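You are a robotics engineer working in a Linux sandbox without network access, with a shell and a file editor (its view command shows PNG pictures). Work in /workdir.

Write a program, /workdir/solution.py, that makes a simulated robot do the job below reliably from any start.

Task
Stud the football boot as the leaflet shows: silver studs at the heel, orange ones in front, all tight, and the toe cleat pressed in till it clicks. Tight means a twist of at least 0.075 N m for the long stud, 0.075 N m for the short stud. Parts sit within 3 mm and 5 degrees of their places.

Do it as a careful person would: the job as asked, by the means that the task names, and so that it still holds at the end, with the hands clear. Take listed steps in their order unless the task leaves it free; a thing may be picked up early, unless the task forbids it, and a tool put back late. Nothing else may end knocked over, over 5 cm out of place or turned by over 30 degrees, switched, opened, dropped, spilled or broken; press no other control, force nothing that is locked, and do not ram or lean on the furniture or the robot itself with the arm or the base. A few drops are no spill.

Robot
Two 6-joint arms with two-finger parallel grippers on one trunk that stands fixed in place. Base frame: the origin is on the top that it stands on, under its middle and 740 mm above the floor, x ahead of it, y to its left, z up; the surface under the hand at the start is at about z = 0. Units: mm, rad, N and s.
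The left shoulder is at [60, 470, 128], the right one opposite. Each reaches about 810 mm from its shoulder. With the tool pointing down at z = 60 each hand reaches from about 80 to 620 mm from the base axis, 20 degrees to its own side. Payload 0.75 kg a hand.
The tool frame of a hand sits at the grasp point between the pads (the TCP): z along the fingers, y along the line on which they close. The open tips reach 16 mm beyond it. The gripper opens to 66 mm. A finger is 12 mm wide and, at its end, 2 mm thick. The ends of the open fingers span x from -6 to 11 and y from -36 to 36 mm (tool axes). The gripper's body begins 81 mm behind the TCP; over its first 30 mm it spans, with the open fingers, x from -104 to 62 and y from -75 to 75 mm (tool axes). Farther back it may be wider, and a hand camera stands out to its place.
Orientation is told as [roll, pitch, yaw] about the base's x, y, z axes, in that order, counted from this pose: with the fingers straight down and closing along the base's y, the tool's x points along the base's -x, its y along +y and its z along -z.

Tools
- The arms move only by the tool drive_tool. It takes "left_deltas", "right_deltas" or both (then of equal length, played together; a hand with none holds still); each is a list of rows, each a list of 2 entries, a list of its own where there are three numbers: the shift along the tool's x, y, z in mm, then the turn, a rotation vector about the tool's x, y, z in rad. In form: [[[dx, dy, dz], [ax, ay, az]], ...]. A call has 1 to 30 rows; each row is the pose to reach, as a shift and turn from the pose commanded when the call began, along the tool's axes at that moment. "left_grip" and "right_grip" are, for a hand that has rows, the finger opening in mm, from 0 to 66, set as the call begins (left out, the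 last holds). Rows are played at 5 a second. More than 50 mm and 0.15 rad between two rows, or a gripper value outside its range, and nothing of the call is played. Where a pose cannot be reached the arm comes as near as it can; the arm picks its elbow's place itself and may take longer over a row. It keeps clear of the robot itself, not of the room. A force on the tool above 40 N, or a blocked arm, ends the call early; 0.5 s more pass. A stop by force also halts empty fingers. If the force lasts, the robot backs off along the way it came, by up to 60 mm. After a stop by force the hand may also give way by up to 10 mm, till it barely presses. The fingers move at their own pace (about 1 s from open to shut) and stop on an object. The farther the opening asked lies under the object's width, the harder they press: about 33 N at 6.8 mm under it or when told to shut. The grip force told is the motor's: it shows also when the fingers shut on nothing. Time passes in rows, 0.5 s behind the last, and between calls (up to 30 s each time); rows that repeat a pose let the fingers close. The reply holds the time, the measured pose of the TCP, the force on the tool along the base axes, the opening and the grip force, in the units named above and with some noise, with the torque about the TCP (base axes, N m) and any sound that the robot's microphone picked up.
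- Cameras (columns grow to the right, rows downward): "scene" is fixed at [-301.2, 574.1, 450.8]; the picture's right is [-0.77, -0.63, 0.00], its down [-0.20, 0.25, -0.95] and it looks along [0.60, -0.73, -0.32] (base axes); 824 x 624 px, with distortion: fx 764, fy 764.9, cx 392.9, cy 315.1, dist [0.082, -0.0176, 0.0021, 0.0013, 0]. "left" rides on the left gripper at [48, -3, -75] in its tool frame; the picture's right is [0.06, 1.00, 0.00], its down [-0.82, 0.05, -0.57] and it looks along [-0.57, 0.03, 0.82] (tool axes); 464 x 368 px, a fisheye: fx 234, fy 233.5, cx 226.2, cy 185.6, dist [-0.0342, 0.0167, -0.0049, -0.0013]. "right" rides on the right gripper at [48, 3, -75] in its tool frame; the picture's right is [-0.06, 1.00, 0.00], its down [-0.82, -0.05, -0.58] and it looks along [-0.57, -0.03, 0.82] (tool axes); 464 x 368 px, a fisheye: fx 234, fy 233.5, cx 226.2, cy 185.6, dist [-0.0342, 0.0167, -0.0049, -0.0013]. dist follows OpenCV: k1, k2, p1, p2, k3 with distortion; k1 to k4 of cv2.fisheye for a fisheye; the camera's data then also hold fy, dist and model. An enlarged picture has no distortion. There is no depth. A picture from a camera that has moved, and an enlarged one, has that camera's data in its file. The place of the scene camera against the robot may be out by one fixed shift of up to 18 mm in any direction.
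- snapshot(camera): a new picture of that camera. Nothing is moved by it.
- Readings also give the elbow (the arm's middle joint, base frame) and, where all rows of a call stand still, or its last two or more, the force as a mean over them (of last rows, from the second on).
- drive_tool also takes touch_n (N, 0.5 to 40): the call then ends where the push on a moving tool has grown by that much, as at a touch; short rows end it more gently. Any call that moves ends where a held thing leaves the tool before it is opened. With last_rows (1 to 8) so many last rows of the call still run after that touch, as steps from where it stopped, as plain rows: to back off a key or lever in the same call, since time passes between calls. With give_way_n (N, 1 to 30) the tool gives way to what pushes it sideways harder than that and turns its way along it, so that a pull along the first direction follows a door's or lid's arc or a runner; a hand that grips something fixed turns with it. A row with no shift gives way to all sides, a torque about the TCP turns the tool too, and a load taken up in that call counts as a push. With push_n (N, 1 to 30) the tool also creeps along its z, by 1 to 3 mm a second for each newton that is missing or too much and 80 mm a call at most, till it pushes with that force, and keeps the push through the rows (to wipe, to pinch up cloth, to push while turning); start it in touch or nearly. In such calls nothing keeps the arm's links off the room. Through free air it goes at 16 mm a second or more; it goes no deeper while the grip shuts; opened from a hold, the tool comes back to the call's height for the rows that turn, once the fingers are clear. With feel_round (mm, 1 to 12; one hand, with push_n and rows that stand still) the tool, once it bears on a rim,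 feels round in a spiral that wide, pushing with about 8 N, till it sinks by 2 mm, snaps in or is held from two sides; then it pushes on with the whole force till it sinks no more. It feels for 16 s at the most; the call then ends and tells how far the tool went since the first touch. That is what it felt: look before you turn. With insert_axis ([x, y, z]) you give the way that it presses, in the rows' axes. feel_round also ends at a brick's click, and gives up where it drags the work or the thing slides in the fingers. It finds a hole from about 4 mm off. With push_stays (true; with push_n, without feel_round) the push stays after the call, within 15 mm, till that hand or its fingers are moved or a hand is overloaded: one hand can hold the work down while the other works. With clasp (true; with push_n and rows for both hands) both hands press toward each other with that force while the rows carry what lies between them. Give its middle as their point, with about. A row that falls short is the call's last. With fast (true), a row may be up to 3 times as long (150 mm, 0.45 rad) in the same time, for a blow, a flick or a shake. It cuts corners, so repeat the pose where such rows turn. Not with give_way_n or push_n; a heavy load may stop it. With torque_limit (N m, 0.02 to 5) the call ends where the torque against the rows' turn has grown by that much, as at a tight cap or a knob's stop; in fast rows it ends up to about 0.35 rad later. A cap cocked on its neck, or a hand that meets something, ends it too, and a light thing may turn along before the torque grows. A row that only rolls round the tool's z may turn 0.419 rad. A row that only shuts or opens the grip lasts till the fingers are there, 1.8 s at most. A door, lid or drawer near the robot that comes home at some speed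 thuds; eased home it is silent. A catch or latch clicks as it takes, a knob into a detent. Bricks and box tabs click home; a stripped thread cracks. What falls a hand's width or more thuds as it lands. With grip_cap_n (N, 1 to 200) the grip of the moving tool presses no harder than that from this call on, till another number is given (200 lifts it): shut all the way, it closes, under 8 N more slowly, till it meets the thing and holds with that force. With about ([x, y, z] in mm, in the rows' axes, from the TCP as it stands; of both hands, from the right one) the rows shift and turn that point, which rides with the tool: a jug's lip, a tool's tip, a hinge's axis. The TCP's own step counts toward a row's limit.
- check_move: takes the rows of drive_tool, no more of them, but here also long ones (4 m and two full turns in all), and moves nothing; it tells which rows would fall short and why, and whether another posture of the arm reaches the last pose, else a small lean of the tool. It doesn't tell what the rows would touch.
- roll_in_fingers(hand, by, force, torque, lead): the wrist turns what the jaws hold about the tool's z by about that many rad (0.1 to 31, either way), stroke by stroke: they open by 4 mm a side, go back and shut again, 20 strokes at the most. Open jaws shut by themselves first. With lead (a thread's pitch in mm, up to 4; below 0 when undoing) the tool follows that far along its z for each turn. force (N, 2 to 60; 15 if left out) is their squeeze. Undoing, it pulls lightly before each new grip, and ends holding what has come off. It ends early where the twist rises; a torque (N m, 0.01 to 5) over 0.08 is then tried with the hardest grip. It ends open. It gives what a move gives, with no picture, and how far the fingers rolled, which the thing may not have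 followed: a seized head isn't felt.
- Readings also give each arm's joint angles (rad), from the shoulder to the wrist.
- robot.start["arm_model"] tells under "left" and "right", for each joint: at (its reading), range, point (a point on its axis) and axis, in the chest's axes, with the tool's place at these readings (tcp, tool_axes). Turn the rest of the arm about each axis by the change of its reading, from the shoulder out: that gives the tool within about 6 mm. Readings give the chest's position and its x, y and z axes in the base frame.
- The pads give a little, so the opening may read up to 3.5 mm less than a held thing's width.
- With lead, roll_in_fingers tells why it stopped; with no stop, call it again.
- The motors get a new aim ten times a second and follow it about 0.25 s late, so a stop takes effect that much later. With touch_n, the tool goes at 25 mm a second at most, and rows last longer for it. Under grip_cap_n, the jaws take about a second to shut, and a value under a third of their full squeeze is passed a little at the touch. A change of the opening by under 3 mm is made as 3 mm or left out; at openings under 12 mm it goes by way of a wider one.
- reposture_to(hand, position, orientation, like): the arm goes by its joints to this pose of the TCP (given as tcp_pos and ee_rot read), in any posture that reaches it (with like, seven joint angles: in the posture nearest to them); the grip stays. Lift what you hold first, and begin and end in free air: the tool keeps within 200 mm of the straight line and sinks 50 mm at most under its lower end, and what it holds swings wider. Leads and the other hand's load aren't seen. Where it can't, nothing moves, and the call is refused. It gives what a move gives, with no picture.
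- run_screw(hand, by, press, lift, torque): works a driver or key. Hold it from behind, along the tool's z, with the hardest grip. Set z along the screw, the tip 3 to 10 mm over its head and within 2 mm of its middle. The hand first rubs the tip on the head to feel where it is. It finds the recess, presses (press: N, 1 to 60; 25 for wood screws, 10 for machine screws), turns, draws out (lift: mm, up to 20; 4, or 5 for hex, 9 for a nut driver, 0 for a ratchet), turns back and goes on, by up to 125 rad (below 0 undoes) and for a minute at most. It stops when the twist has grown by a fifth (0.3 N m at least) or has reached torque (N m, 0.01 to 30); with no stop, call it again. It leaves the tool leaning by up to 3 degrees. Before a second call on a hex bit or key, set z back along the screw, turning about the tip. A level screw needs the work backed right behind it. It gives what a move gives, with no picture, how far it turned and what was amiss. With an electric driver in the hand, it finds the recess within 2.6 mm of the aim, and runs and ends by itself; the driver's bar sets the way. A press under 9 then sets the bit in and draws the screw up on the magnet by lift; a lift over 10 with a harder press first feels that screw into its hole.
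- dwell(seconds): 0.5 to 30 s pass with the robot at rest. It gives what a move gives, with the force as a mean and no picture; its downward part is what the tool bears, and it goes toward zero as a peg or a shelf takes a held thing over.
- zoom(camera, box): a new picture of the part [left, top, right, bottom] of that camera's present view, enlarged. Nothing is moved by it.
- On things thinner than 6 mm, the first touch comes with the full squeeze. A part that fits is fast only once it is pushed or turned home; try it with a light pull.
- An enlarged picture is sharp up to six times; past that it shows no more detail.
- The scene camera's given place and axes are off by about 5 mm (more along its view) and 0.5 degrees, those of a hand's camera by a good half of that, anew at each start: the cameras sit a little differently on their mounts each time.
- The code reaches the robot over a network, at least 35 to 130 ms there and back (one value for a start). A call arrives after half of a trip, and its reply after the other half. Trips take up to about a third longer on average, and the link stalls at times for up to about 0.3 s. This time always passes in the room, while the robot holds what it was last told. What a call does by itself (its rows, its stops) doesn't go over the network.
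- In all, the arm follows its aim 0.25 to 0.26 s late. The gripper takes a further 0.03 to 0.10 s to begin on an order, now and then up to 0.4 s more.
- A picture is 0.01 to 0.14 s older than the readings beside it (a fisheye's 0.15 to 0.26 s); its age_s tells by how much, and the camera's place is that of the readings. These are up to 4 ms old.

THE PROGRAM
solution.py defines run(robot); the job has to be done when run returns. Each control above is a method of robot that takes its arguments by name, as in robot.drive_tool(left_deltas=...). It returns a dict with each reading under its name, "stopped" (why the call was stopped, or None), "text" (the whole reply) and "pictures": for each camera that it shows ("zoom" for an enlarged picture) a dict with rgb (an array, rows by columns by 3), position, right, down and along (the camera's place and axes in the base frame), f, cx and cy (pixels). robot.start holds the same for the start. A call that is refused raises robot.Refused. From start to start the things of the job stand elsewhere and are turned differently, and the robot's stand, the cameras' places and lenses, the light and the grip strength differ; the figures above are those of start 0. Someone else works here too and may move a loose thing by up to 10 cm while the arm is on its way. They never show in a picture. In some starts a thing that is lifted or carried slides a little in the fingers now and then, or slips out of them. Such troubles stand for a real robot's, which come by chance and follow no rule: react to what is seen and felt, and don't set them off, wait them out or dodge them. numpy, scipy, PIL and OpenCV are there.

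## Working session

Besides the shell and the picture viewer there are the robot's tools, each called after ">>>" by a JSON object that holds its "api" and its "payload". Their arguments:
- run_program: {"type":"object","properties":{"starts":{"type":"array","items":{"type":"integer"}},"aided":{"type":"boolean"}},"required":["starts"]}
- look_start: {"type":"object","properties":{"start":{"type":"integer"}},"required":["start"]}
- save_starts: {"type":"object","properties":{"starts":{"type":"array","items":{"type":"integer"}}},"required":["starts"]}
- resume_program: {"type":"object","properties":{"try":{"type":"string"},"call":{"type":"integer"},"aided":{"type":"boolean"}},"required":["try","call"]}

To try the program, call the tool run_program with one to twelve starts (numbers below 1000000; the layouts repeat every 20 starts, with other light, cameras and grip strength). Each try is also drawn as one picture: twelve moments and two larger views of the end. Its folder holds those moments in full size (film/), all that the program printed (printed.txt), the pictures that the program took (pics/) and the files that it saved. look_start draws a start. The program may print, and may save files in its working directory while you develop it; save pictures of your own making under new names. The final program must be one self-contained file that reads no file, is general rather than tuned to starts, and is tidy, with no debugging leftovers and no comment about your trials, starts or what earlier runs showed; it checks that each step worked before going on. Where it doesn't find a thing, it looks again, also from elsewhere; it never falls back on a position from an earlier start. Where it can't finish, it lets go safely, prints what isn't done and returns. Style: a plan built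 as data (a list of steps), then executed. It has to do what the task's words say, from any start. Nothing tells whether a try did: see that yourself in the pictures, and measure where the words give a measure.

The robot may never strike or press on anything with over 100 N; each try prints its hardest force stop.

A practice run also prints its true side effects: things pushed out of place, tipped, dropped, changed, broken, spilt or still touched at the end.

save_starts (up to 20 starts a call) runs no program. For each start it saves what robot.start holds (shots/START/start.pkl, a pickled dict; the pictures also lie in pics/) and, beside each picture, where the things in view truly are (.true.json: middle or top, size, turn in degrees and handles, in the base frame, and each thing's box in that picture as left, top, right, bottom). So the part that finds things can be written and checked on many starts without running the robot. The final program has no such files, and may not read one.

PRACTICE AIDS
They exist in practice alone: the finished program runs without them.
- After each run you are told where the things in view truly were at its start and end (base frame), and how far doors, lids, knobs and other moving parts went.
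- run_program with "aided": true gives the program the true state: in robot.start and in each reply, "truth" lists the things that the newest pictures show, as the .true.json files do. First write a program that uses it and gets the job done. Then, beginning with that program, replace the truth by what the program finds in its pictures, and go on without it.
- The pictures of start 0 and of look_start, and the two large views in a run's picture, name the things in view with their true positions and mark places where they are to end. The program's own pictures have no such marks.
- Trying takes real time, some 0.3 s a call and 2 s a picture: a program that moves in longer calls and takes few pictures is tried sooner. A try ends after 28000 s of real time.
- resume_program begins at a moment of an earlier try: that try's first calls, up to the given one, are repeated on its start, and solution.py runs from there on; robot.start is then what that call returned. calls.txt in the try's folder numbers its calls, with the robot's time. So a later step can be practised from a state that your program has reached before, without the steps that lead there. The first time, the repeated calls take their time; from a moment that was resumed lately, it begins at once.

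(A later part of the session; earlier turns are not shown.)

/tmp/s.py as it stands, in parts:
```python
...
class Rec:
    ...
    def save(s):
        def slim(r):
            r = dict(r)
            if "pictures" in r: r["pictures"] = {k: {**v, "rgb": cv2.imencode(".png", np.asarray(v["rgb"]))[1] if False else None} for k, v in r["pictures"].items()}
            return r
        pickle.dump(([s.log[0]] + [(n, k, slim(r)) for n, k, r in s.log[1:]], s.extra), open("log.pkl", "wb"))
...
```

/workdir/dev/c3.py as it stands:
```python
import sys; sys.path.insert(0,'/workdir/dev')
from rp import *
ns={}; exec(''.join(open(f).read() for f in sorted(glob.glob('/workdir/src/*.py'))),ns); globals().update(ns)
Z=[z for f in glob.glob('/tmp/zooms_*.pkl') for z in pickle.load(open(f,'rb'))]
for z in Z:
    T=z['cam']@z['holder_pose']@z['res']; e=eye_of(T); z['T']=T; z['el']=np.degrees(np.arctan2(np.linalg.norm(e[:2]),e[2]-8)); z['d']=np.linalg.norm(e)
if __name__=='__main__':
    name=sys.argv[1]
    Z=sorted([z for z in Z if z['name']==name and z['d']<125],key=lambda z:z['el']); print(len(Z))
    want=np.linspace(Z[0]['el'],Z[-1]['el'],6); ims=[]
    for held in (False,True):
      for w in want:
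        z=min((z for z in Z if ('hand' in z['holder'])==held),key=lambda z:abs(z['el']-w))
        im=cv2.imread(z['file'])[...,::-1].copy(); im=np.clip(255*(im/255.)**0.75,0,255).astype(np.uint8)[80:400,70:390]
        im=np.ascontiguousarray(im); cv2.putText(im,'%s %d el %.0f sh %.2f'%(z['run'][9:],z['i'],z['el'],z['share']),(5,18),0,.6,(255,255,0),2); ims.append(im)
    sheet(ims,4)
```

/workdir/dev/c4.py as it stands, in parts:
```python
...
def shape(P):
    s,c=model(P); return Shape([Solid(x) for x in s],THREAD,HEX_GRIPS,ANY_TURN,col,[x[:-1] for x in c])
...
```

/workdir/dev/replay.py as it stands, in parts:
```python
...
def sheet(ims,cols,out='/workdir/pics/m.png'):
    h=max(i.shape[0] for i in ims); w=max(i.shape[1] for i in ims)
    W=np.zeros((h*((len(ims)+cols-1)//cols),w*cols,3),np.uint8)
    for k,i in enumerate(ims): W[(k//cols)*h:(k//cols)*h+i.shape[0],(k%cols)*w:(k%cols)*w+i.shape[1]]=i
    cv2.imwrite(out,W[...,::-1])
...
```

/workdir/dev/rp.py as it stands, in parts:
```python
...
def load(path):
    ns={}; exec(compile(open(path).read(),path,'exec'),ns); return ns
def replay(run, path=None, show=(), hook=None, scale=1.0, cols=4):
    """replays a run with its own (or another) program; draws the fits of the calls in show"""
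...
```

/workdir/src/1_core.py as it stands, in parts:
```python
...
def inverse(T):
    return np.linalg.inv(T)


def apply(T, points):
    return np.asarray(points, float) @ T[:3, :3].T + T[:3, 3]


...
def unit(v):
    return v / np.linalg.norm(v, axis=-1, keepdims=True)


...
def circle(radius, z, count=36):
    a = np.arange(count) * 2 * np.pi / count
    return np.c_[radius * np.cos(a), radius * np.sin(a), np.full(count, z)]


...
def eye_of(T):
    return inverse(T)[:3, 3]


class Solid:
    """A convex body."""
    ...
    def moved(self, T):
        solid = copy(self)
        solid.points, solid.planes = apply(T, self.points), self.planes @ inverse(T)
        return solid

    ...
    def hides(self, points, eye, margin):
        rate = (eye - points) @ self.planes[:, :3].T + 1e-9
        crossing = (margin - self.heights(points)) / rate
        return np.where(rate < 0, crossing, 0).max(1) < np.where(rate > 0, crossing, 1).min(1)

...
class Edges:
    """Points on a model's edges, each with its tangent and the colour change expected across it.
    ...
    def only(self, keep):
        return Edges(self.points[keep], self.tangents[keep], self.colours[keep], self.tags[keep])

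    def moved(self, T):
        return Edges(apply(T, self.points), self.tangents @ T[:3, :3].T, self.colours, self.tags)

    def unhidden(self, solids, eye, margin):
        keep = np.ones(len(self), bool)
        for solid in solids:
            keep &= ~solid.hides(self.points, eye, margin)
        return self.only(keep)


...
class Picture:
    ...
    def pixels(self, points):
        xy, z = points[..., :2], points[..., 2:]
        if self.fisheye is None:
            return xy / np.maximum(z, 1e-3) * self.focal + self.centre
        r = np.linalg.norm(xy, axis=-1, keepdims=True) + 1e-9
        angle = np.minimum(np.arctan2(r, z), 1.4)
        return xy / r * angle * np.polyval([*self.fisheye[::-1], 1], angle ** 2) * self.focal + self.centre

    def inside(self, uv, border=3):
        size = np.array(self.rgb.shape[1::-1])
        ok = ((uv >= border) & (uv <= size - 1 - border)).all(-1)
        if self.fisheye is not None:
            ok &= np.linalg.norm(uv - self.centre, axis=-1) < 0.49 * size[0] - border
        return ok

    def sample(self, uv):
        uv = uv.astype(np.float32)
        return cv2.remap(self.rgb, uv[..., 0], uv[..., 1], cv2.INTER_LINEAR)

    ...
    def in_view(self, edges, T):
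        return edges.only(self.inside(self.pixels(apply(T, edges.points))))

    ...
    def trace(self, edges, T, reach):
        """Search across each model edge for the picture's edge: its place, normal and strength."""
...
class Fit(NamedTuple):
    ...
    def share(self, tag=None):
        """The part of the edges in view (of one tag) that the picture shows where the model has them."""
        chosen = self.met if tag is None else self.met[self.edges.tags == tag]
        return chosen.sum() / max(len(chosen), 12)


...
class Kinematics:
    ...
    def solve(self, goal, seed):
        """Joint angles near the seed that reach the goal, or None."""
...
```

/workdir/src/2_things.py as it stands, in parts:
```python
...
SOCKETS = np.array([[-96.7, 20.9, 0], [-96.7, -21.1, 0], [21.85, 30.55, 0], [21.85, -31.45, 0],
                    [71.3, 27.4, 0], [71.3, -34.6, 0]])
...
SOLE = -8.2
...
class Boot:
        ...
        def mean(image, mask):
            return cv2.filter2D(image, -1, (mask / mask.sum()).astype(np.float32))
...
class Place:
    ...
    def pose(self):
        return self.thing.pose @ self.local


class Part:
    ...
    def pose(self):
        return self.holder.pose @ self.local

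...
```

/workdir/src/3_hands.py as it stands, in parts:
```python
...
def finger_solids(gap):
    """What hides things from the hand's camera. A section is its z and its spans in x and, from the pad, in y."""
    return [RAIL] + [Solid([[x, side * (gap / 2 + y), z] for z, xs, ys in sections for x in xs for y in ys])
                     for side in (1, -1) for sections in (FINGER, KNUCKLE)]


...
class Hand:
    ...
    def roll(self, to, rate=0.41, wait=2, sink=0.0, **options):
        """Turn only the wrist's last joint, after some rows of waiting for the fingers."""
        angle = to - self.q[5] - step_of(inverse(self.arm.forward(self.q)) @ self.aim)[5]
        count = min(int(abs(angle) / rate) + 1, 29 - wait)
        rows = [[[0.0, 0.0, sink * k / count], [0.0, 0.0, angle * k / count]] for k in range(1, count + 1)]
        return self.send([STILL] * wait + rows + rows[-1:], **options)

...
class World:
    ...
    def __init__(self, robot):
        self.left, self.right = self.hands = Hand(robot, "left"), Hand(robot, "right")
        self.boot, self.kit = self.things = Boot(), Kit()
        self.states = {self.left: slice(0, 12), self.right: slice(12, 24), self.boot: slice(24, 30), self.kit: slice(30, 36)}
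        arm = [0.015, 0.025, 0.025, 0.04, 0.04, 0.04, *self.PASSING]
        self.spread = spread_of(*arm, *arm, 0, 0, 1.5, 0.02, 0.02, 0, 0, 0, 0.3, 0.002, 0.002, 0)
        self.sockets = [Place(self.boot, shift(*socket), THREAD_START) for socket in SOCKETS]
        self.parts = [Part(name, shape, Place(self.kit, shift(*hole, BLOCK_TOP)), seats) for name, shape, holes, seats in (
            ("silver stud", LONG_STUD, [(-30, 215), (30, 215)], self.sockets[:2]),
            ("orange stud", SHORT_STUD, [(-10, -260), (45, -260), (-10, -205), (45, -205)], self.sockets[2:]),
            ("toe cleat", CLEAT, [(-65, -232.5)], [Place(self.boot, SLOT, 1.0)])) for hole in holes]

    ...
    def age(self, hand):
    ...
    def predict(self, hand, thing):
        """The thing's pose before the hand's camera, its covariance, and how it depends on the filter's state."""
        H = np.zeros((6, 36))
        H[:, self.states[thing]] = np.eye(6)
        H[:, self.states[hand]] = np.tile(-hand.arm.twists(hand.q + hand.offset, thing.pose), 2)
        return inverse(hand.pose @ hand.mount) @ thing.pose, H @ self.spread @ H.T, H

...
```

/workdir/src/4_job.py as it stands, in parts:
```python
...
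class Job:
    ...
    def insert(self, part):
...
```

```bash
cd /workdir && grep -B3 "SETBACK" runs/022_start118/log.txt | cut -c1-150 | sed 's/  */ /g' | head -16; cat dev/c1.py dev/c4.py
```

```text
 32 37.2 track l boot False share 0.58 n 8 step [-1.85 -3.82 -3.1 ] pose [229.59 -58.24 162.92 161.25 0.78]
 32 37.2 track l boot False share 0.50 n 6 step [-1.73 -3.64 -3.78] pose [229.59 -58.24 162.92 161.25 0.78]
 32 37.2 find l boot False pose [229.59 -58.24 162.92 161.25 0.78]
 32 37.2 !! SETBACK the boot is not where it was
--
 38 53.0 track l boot False share 0.00 n 0 step [-0.6 -2. -0.39] pose [230.64 -57.95 162.72 161.25 0.83]
 38 53.0 track l boot False share 0.50 n 6 step [-0.72 -2.05 -0.32] pose [230.64 -57.95 162.72 161.25 0.83]
 38 53.0 find l boot False pose [230.64 -57.95 162.72 161.25 0.83]
 38 53.0 !! SETBACK the boot is not where it was
--
 44 68.8 track l boot False share 0.50 n 6 step [-0.69 -3.06 -0.06] pose [230.58 -58.34 162.7 161.21 0.84]
 44 68.8 track l boot False share 0.50 n 6 step [-0.62 -3.24 0.33] pose [230.58 -58.34 162.7 161.21 0.84]
 44 68.8 find l boot False pose [230.58 -58.34 162.7 161.21 0.84]
 44 68.8 !! SETBACK the boot is not where it was
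--
 50 84.6 track l boot False share 0.50 n 9 step [-0.74 -0.92 -4.3 ] pose [230.63 -58.85 162.67 161.2 0.81]
import sys; sys.path.insert(0,'/workdir/dev')
from rp import *
out=[]
for run in sys.argv[1:]:
    def hook(ns,F):
        W=ns['World']; m0=W.measure
        def measure(s,hand,part,pic,spread):
            r=m0(s,hand,part,pic,spread)
            out.append(dict(run=run,i=F.i,name=part.name,holder=getattr(part.holder,'name',''),state=part.state,file=F.files[F.i],data={k:v for k,v in F.log[F.i][2]['pictures']['zoom'].items()},
               cam=ns['inverse'](hand.pose@hand.mount),holder_pose=part.holder.pose,local=part.local.copy(),mount=hand.mount,gap=hand.gap,spread=spread,share=r[1],res=r[0]))
            return r
        W.measure=measure
    import io,contextlib
    with contextlib.redirect_stdout(io.StringIO()):
        try: replay(run,hook=hook)
        except Exception as e: print(e,file=sys.stderr)
pickle.dump(out,open('/tmp/zooms_%s.pkl'%sys.argv[1],'wb')); print(len(out))
import sys; sys.path.insert(0,'/workdir/dev')
from c3 import *
from scipy.optimize import least_squares
from scipy.sparse import lil_matrix
np.set_printoptions(precision=2,suppress=True,linewidth=200)
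name=sys.argv[1]; rng=np.random.default_rng(0)
Z=[z for z in Z if z['name']==name and z['d']<125 and z['share']>0.7]
kit=sorted([z for z in Z if z['holder']=='kit board'],key=lambda z:z['el']); boot=[z for z in Z if z['holder']=='boot']
pick=[min(kit,key=lambda z:abs(z['el']-w)+rng.random()) for w in np.linspace(kit[0]['el'],kit[-1]['el'],14)]+list(rng.choice(boot,8))
views=[(Picture({**z['data'],'rgb':cv2.imread(z['file'])[...,::-1]}),z['T'],z) for z in pick]
if name=='orange stud':
    P=np.array([9,7.9,7.4,6.0,3.8,12.6]); 
    def model(P): return [np.vstack([hexagon(0),hexagon(P[0])]),np.vstack([circle(P[1],P[0]),circle(P[2],10),circle(P[3],11),circle(P[4],12),[[0,0,P[5]]]])],[np.vstack([hexagon(P[0]),hexagon(P[0])[:1]])]
    col=(-0.7,1,0)
else:
    P=np.array([9,7.9,6.4,16,17]); 
    def model(P): return [np.vstack([hexagon(0),hexagon(P[0])]),np.vstack([circle(P[1],P[0]),circle(P[2],P[3]),[[0,0,P[4]]]])],[np.vstack([c,c[:1]]) for c in (hexagon(P[0]),circle(P[2],P[3]),circle(P[1],P[0]))]
    col=(0,0,0)
n=len(P); P0=P.copy(); D=np.zeros((len(views),6))
def shape(P):
    s,c=model(P); return Shape([Solid(x) for x in s],THREAD,HEX_GRIPS,ANY_TURN,col,[x[:-1] for x in c])
def segd(f,L):
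    a,b=L[:-1],L[1:]; d=b-a; t=np.clip(((f[:,None]-a)*d).sum(2)/(d*d).sum(1),0,1); r=f[:,None]-a-t[...,None]*d
    k=(r*r).sum(2).argmin(1); i=np.arange(len(f)); return np.linalg.norm(r[i,k],axis=1)*np.sign(d[k,0]*r[i,k,1]-d[k,1]*r[i,k,0])
for reach in (9,5,3,3):
    data=[]; S=shape(P)
    for (pic,T,z),d in zip(views,D):
        Tn=T@pose_of(d); E=S.edges(eye_of(Tn),0.8)
        E=E.moved(Tn).unhidden([s.moved(inverse(z['mount'])) for s in finger_solids(z['gap'])],np.zeros(3),0.5).moved(inverse(Tn))
        f,_,s=pic.trace(E,Tn,reach); ok=s>3; uv=pic.pixels(apply(Tn,E.points))
        which=np.where(E.tags==0,-1,np.argmin([np.abs(segd(uv,pic.pixels(apply(Tn,c)))) for c in model(P)[1]],0))
        data.append((f[ok],which[ok]))
    def one(P,e,pic,T,f,w):
        s,c=model(P); Tn=T@pose_of(e); out=np.zeros(len(f))
        hs=[ConvexHull(pic.pixels(apply(Tn,x))).equations for x in s]
        out[w<0]=np.min([(f[w<0]@h[:,:2].T+h[:,2]).max(1) for h in hs],0)
        for k,cc in enumerate(c):
            if (w==k).any(): out[w==k]=segd(f[w==k],pic.pixels(apply(Tn,cc)))
        return np.r_[out,e/[1,1,.7,.01,.01,.05]*reach/4]
    def res(x): return np.concatenate([one(x[:n],e,pic,T,*dd) for (pic,T,z),e,dd in zip(views,x[n:].reshape(-1,6),data)]+[(x[:n]-P0)*.3])
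    sp=lil_matrix((sum(len(f)+6 for f,_ in data)+n,n+D.size)); sp[:,:n]=1; a=0
    for k,(f,_) in enumerate(data): sp[a:a+len(f)+6,n+6*k:n+6*k+6]=1; a+=len(f)+6
    s=least_squares(res,np.r_[P,D.ravel()],loss='soft_l1',f_scale=reach/4,max_nfev=15,x_scale='jac',jac_sparsity=sp,diff_step=None); P=s.x[:n]; D=s.x[n:].reshape(-1,6)
    print(P,np.median(np.abs(s.fun)))
print(np.array([z['el'] for _,_,z in views]).round()); print(np.array([(z['res']@pose_of(d))[2,3] for (_,_,z),d in zip(views,D)]))
ims=[]; S=shape(P)
for (pic,T,z),d in list(zip(views,D))[::2][:8]:
    E=S.edges(eye_of(T@pose_of(d)),0.8); ims.append(overlay(ns,pic,T,Fit(d,None,E,np.ones(len(E),bool)),1)[80:400,70:390])
sheet(ims,4)
```

```bash
cd /workdir && cat > dev/c5.py <<'E'
"""dump zoom measures and boot tracks of runs"""
import sys; sys.path.insert(0,'/workdir/dev')
from rp import *
import io,contextlib
for run in sys.argv[1:]:
    out=[]; tr=[]
    def hook(ns,F):
        W=ns['World']; m0=W.measure; t0=W.track
        def measure(s,hand,part,pic,spread):
            r=m0(s,hand,part,pic,spread)
            out.append(dict(run=run,i=F.i,name=part.name,holder=getattr(part.holder,'name',''),state=part.state,file=F.files[F.i],data={k:v for k,v in F.log[F.i][2]['pictures']['zoom'].items()},
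               cam=ns['inverse'](hand.pose@hand.mount),holder_pose=part.holder.pose,local=part.local.copy(),mount=hand.mount,gap=hand.gap,spread=spread,share=r[1],res=r[0]))
            return r
        def track(s,hand,thing,pic,*a):
            s0=s.spread.copy(); b0=hand.bias.copy(); l0=hand.last_seen; s.age(hand); T0,S0,_=s.predict(hand,thing); s.spread=s0; hand.bias=b0; hand.last_seen=l0
            r=t0(s,hand,thing,pic,*a)
            if thing.name=='boot':
                T,S,_=s.predict(hand,thing)
                tr.append(dict(run=run,i=F.i,ok=r,file=F.files[F.i],data=F.log[F.i][2]['pictures'][hand.side],T=T,S=S,T0=T0,S0=S0,mount=hand.mount,gap=hand.gap,n=int(pic.last[1].met.sum()),share=pic.last[1].share(),side=hand.side,
                    parts=[(p.name,getattr(p.holder,'name',''),p.local.copy(),p.state) for p in s.parts]))
            return r
        W.measure=measure; W.track=track
    with contextlib.redirect_stdout(io.StringIO()):
        try: replay(run,hook=hook)
        except Exception as e: print(e,file=sys.stderr)
    pickle.dump((out,tr),open('/tmp/dump_%s.pkl'%run,'wb')); print(run,len(out),len(tr))
E
export OMP_NUM_THREADS=1; ls -d runs/022* runs/021* | sed 's/runs.//' | xargs -P2 -n1 python dev/c5.py; python - <<'E'
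import pickle
log,_=pickle.load(open('/workdir/runs/022_start116/log.pkl','rb'))
print(log[700][2]['text'][-420:]); print(log[700][2]['right_tcp_pos'],log[700][2]['right_ee_rot'],log[700][2]['right_joint angles'],log[700][2]['right_elbow'], log[700][2].keys())
E
grep -l "out of reach, appr" runs/02*/log.txt
```

```text
021_start105 80 38
021_start102 103 55
022_start100 103 58
022_start103 102 56
022_start111 102 54
022_start107 120 67
022_start112 104 59
022_start113 110 65
022_start114 148 111
022_start116 121 99
022_start117 102 55
022_start118 104 67
022_start119 151 104
022_start125 115 68
pper_force: 0.0
right_joint angles: [0.916, -0.412, 0.0, 2.73, 0.489, 0.506, 2.238]
right_elbow: [20.0, -522.0, 427.0]
right hand out of reach, approached as far as the arm can: row 1 (row 1: the arm would meet the robot's body; short by 5.0 mm and 0.0 rad)
right joints allow a turn about the tool's z of: [0.698, -5.236]
chest position: [0.1, 0.2, 128.1]
chest axes: [[1.0, 0.0, 0.0], [0.0, 1.0, 0.0], [0.0, 0.0, 1.0]]
[160.5, -264.3, 41.1] [-0.029, 0.429, -1.721] [0.916, -0.412, 0.0, 2.73, 0.489, 0.506, 2.238] [20.0, -522.0, 427.0] dict_keys(['stopped', 'text', 'time_s', 'left_tcp_pos', 'left_ee_rot', 'left_wrist_force', 'left_wrist_torque', 'left_finger_gap', 'left_gripper_force', 'left_joint angles', 'left_elbow', 'right_tcp_pos', 'right_ee_rot', 'right_wrist_force', 'right_wrist_torque', 'right_finger_gap', 'right_gripper_force', 'right_joint angles', 'right_elbow', 'right hand out of reach, approached as far as the arm can', "right joints allow a turn about the tool's z of", 'chest position', 'chest axes', 'pictures'])
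runs/022_start112/log.txt
runs/022_start116/log.txt'NoneType' object has no attribute 'pose'
```

```bash
cd /workdir && python - <<'E'
import pickle,glob,numpy as np
for f in sorted(glob.glob('runs/02[12]*/log.pkl')):
    log,_=pickle.load(open(f,'rb')); rows=[]
    for i,(n,k,r) in enumerate(log):
        for s in ('left','right'):
            if s+'_deltas' in k and s+'_joint angles' in r:
                rows.append((r[s+'_joint angles'][3],i,s,r[s+'_joint angles'],r[s+'_tcp_pos']))
                if 'out of reach' in r['text'] and '112' in f: print('   OUT',i,r[s+'_joint angles'],r[s+'_tcp_pos'],[l for l in r['text'].split('\n') if 'out of reach' in l][0][50:200])
    print(f[9:17],max(rows))
print(log[0][2]['arm_model']['right']['range'])
E
```

```text
start102 (2.564, 25, 'left', [0.869, -0.202, 0.0, 2.564, 0.119, 0.405, 2.817], [235.3, 248.1, 35.3])
start105 (2.546, 136, 'left', [0.923, -0.178, 0.0, 2.546, 0.052, 0.347, 2.89], [236.7, 230.7, 37.5])
start100 (2.363, 25, 'left', [1.018, -0.082, 0.0, 2.363, 0.035, 0.834, 1.011], [196.2, 239.3, 36.7])
start103 (2.466, 660, 'right', [1.077, -0.185, 0.0, 2.466, 0.072, 0.855, 1.066], [160.6, -260.1, 39.0])
start107 (2.36, 688, 'right', [0.789, -0.042, 0.0, 2.36, 0.346, 0.574, 2.175], [260.1, -216.5, 37.9])
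start111 (2.356, 659, 'right', [0.955, -0.075, 0.0, 2.356, -0.01, 0.846, 0.853], [215.6, -253.3, 36.1])
   OUT 673 [1.26, 0.517, 0.0, 1.007, 0.068, 1.511, -1.007] [206.7, 29.8, 175.8] arm can: row 1 (row 1: the arm can't take that pose from this posture; short by 0.0 mm and 0.052 rad)
start112 (2.239, 24, 'left', [0.621, 0.016, 0.0, 2.239, 0.054, 0.881, 0.654], [297.5, 289.6, 38.0])
start113 (2.616, 232, 'right', [1.145, -0.168, 0.0, 2.616, -0.935, 0.635, -1.246], [249.9, -282.8, 34.4])
start114 (2.594, 224, 'right', [0.593, -0.236, 0.0, 2.594, 0.367, 0.475, 2.379], [260.8, -295.1, 34.9])
start116 (2.731, 709, 'right', [0.916, -0.412, 0.0, 2.731, 0.489, 0.508, 2.238], [159.8, -265.0, 40.7])
start117 (2.379, 692, 'right', [0.934, -0.099, 0.0, 2.379, 0.023, 0.841, 0.958], [213.0, -258.0, 37.2])
start118 (2.389, 734, 'right', [0.962, -0.105, 0.0, 2.389, -0.024, 0.803, 1.009], [214.8, -254.4, 36.4])
start119 (2.431, 25, 'left', [0.653, -0.143, 0.0, 2.431, 0.251, 0.81, 1.607], [239.8, 287.4, 39.8])
start125 (2.536, 126, 'left', [0.923, -0.175, 0.0, 2.536, 0.054, 0.374, 2.885], [236.0, 230.8, 37.4])
[[-3.05433, 3.05433], [-1.81514, 1.22173], [0.0, 0.0], [0.03491, 3.10669], [-3.05433, 3.05433], [-1.8326, 2.19911], [-3.05433, 3.05433]]
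```

```bash
cd /workdir && cat > dev/c6.py <<'E'
import sys,pickle,glob; sys.path.insert(0,'/workdir/dev')
import numpy as np,cv2
from replay import overlay,sheet
ns={}; exec(''.join(open(f).read() for f in sorted(glob.glob('/workdir/src/*.py'))),ns); globals().update(ns)
np.set_printoptions(precision=2,suppress=True,linewidth=200)
ZO=[];TR=[]
for f in sorted(glob.glob('/tmp/dump_*.pkl')):
    a,b=pickle.load(open(f,'rb')); ZO+=a; TR+=b
def pic_of(z): return Picture({**z['data'],'rgb':cv2.imread(z['file'])[...,::-1]})
if __name__=='__main__':
    good=[t for t in TR if t['ok'] and t['n']>170 and t['share']>.85]; print(len(TR),len(good))
    rng=np.random.default_rng(0); good=[good[i] for i in rng.choice(len(good),220,replace=False)]
    xs,ys=np.meshgrid(np.arange(-150,150,.25),np.arange(-70,66,.25)); G=np.stack([xs,ys,np.full(xs.shape,SOLE)],-1)
    acc=np.zeros(xs.shape+(3,)); w=np.zeros(xs.shape)
    for t in good:
        p=pic_of(t); C=apply(t['T'],G); uv=p.pixels(C); m=p.inside(uv)
        Cs=C[::6,::6].reshape(-1,3); hid=np.any([s.moved(inverse(t['mount'])).hides(Cs,np.zeros(3),2) for s in finger_solids(t['gap'])],0).reshape(C[::6,::6].shape[:2])
        m&=cv2.resize(hid.astype(np.uint8),xs.shape[::-1])==0
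        k=m*(100/np.linalg.norm(C,axis=-1))**6; im=p.sample(uv); acc+=im*k[...,None]; w+=k
    im=(acc/w[...,None].clip(1e-9)).astype(np.uint8); np.save('/tmp/sole.npy',im)
    cv2.imwrite('/workdir/pics/m.png',im[::-1,:,::-1])
E
python dev/c6.py
```

```text
956 534
```

View /workdir/pics/m.png

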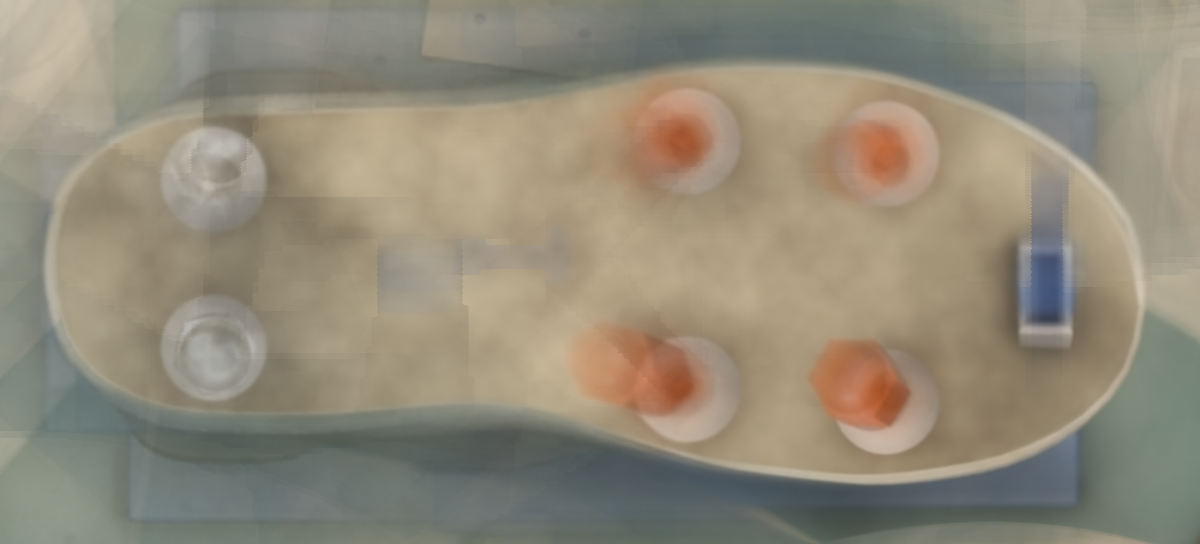

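```bash
cd /workdir && cat > dev/c7.py <<'E'
from c6 import *
from scipy.interpolate import CubicSpline
px=np.array([(45,265),(58,325),(110,388),(220,418),(360,418),(520,414),(680,460),(870,486),(1020,460),(1115,392),(1144,300),(1115,195),(1010,113),(850,65),(700,65),(550,92),(380,98),(200,100),(100,140),(55,200)])
K=np.c_[-150+px[:,0]*.25,66-px[:,1]*.25]
def curve(K,n=8):
    return CubicSpline(np.arange(len(K)+1),np.vstack([K,K[:1]]),bc_type='periodic')(np.arange(len(K)*n)/n)
good=[t for t in TR if t['ok'] and t['n']>150 and t['share']>.85]
rng=np.random.default_rng(0); good=[good[i] for i in rng.choice(len(good),260,replace=False)]; pics=[pic_of(t) for t in good]
W=curve(np.eye(len(K))); z=SOLE-1
def gather(K,z,col,reach):
    P=np.c_[curve(K),np.full(len(W),z)]; tg=unit(np.roll(P,-1,0)-np.roll(P,1,0)); nrm=np.c_[tg[:,1],-tg[:,0],0*tg[:,0]]; R=[]
    for t,p in zip(good,pics):
        T=t['T']; eye=eye_of(T); E=Edges(P,tg,[col]*len(P),np.arange(len(P)))
        v=eye-P; side=(nrm*v).sum(1)/v[:,2]
        E=E.only(np.linalg.norm(v,axis=1)<200).unhidden([Solid(circle(13.2,SOLE,12)+s,circle(10,17,12)+s) for s in SOCKETS],eye,1.5)
        near=[s.moved(inverse(t['mount'])) for s in finger_solids(t['gap'])]+[Solid(circle(14,0,8),circle(14,22,8)).moved(inverse(t['mount']))]
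        E=p.in_view(E.moved(T).unhidden(near,np.zeros(3),1).moved(inverse(T)),T)
        if not len(E): continue
        f,n,s=p.trace(E,T,reach); uv=p.pixels(apply(T,E.points)); i=E.tags
        sc=((p.pixels(apply(T,E.points+nrm[i]))-uv)*n).sum(1); d=((f-uv)*n).sum(1)
        R.append(np.c_[i,d/sc,side[i],s,sc,d])
    return np.vstack(R),nrm
for it in range(3):
    R,nrm=gather(K,z,(-.6,-.6,-.6),4); r=R[(R[:,3]>6)&(R[:,2]<0.0)]; i=r[:,0].astype(int)
    kn=nrm[::8,:2]; A=np.c_[W[i]*(nrm[i,:2]@kn.T),-r[:,2]]; x=np.zeros(A.shape[1]); 
    for _ in range(8):
        w=1/(1+((r[:,1]-A@x)/.5)**2)**2; x=np.linalg.solve(A.T@(A*w[:,None])+np.eye(len(x))*.5,A.T@(w*r[:,1]))
    K=K+kn*x[:-1,None]; z+=x[-1]; print(len(r),z,np.percentile(r[:,1]-A@x,[10,25,50,75,90]))
print(K.round(1).tolist(),z)
for col in ((0,0,0),(-.6,-.6,-.6),(-1,0,0),(.6,.6,.6)):
    R,_=gather(K,z,col,4)
    for lo,hi in ((-9,-.8),(-.8,-.3),(-.3,0),(0,.3),(.3,.8),(.8,9)):
        r=R[(R[:,2]>lo)&(R[:,2]<=hi)]; s=r[:,3]>2
        print(col,lo,hi,len(r),'strong %.2f'%s.mean(),'met %.2f'%np.mean(s&(np.abs(r[:,5])<.8)),'px',np.percentile(r[s,5],[10,25,50,75,90]),'mm',np.percentile(r[s,1],[25,50,75]))
E
cd dev && python c7.py
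```

```text
6472 -12.918066258145483 [-0.54 -0.26 -0.03  0.21  0.57]
6872 -13.751597009413732 [-0.43 -0.2   0.01  0.24  0.53]
6866 -13.79977771049441 [-0.43 -0.2   0.01  0.24  0.52]
[[-138.7, -0.2], [-136.2, -15.5], [-123.0, -31.9], [-95.1, -39.1], [-60.0, -38.7], [-20.1, -37.9], [20.1, -48.8], [67.5, -54.5], [104.6, -47.9], [128.2, -31.6], [137.3, -9.0], [128.3, 17.0], [102.0, 36.7], [62.4, 49.0], [25.0, 49.7], [-12.6, 43.4], [-55.0, 40.0], [-100.1, 41.9], [-124.7, 30.7], [-136.2, 16.0]] -13.79977771049441
(0, 0, 0) -9 -0.8 740 strong 0.98 met 0.36 px [-2.44 -0.79  0.23  1.82  2.36] mm [-0.8   0.24  1.82]
(0, 0, 0) -0.8 -0.3 3699 strong 0.98 met 0.63 px [-2.37 -0.64 -0.07  0.41  1.  ] mm [-0.5  -0.05  0.32]
(0, 0, 0) -0.3 0 4245 strong 0.99 met 0.82 px [-1.23 -0.44 -0.09  0.21  0.49] mm [-0.28 -0.06  0.14]
(0, 0, 0) 0 0.3 3683 strong 1.00 met 0.58 px [-0.22  0.16  0.6   1.21  2.01] mm [0.1  0.35 0.69]
(0, 0, 0) 0.3 0.8 113 strong 0.96 met 0.39 px [-1.3   0.16  0.73  3.52  4.01] mm [0.11 0.56 2.51]/workdir/dev/c7.py:34: RuntimeWarning: Mean of empty slice.
  print(col,lo,hi,len(r),'strong %.2f'%s.mean(),'met %.2f'%np.mean(s&(np.abs(r[:,5])<.8)),'px',np.percentile(r[s,5],[10,25,50,75,90]),'mm',np.percentile(r[s,1],[25,50,75]))
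numpy/_core/_methods.py:144: RuntimeWarning: invalid value encountered in scalar divide
  ret = ret.dtype.type(ret / rcount)
numpy/_core/fromnumeric.py:3860: RuntimeWarning: Mean of empty slice.
  return _methods._mean(a, axis=axis, dtype=dtype,
Traceback (most recent call last):
  File "/workdir/dev/c7.py", line 34, in <module>
    print(col,lo,hi,len(r),'strong %.2f'%s.mean(),'met %.2f'%np.mean(s&(np.abs(r[:,5])<.8)),'px',np.percentile(r[s,5],[10,25,50,75,90]),'mm',np.percentile(r[s,1],[25,50,75]))
                                                                                                 ~~~~~~~~~~~~~^^^^^^^^^^^^^^^^^^^^^^^^^
IndexError: index -1 is out of bounds for axis 0 with size 0
```

```bash
cd /workdir/dev && sed -i 's/,(.3,.8),(.8,9))/)/; s/,(-1,0,0),(.6,.6,.6)):/,(-1,0,0)):/; s/for it in range(3)/for it in range(2)/; s/z=SOLE-1$/z=-13.8/; s/(R\[:,2\]<0.0)\]/(R[:,2]<0.0)\&(R[:,2]>-.7)]/' c7.py && python c7.py 2>&1 | tail -14 | cut -c1-400
```

```text
6142 -13.737359612135652 [-0.42 -0.2   0.    0.2   0.42]
[[-138.6, -0.2], [-136.2, -15.5], [-123.0, -31.9], [-95.1, -39.1], [-60.0, -38.7], [-20.0, -37.8], [20.1, -48.8], [67.5, -54.5], [104.6, -47.9], [128.3, -31.6], [137.3, -9.0], [128.3, 17.0], [102.0, 36.7], [62.4, 49.0], [25.0, 49.7], [-12.5, 43.4], [-55.0, 39.8], [-99.9, 40.2], [-124.6, 30.6], [-136.1, 15.9]] -13.737359612135652
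(0, 0, 0) -9 -0.8 742 strong 0.98 met 0.35 px [-2.45 -0.82  0.19  1.79  2.31] mm [-0.82  0.2   1.8 ]
(0, 0, 0) -0.8 -0.3 3701 strong 0.98 met 0.64 px [-2.33 -0.66 -0.08  0.39  0.98] mm [-0.51 -0.06  0.31]
(0, 0, 0) -0.3 0 4242 strong 1.00 met 0.82 px [-1.34 -0.45 -0.09  0.21  0.49] mm [-0.29 -0.06  0.14]
(0, 0, 0) 0 0.3 3686 strong 1.00 met 0.57 px [-0.17  0.2   0.63  1.26  2.06] mm [0.12 0.37 0.72]
(-0.6, -0.6, -0.6) -9 -0.8 742 strong 0.76 met 0.40 px [-2.59 -0.57 -0.04  1.1   2.17] mm [-0.61 -0.04  1.17]
(-0.6, -0.6, -0.6) -0.8 -0.3 3701 strong 0.83 met 0.61 px [-0.88 -0.35  0.05  0.48  1.07] mm [-0.27  0.04  0.37]
(-0.6, -0.6, -0.6) -0.3 0 4242 strong 0.94 met 0.84 px [-0.67 -0.33 -0.02  0.26  0.54] mm [-0.21 -0.01  0.17]
(-0.6, -0.6, -0.6) 0 0.3 3686 strong 0.98 met 0.57 px [-0.16  0.2   0.62  1.24  2.05] mm [0.12 0.37 0.7 ]
(-1, 0, 0) -9 -0.8 742 strong 0.62 met 0.35 px [-1.   -0.4   0.04  1.62  2.29] mm [-0.42  0.04  1.69]
(-1, 0, 0) -0.8 -0.3 3701 strong 0.76 met 0.60 px [-0.73 -0.34  0.03  0.44  0.97] mm [-0.26  0.02  0.34]
(-1, 0, 0) -0.3 0 4242 strong 0.93 met 0.83 px [-0.7  -0.34 -0.04  0.23  0.51] mm [-0.22 -0.03  0.15]
(-1, 0, 0) 0 0.3 3686 strong 0.98 met 0.55 px [-0.13  0.23  0.66  1.3   2.12] mm [0.14 0.38 0.73]
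```

```bash
cd /workdir/dev && cat > c8.py <<'E'
from c6 import *
Z=[z for z in ZO if z['name']=='toe cleat']
for z in Z:
    z['T']=z['cam']@z['holder_pose']@z['res']; e=eye_of(z['T']); z['d']=np.linalg.norm(e); z['el']=np.degrees(np.arccos(e[2]/z['d'])); z['az']=np.degrees(np.arctan2(e[1],e[0]))
if __name__=='__main__':
    seen=set(); ims=[]
    for z in Z:
        key=(z['holder'][:3].replace('lef','rig'),round(z['el']/14),round(abs((z['az']+90)%180-90)/40))
        if key in seen or z['share']<.7: continue
        seen.add(key); im=cv2.imread(z['file'])[...,::-1]; im=np.clip(255*(im/255.)**.7,0,255).astype(np.uint8)[50:420,50:420].copy()
        cv2.putText(im,'%s:%d el%.0f az%.0f'%(z['run'][-3:],z['i'],z['el'],z['az']),(5,18),0,.55,(255,255,0),2); ims.append(im)
    print(len(Z),len(ims)); sheet(ims[:15],5)
E
python c8.py
```

```text
231 15
```

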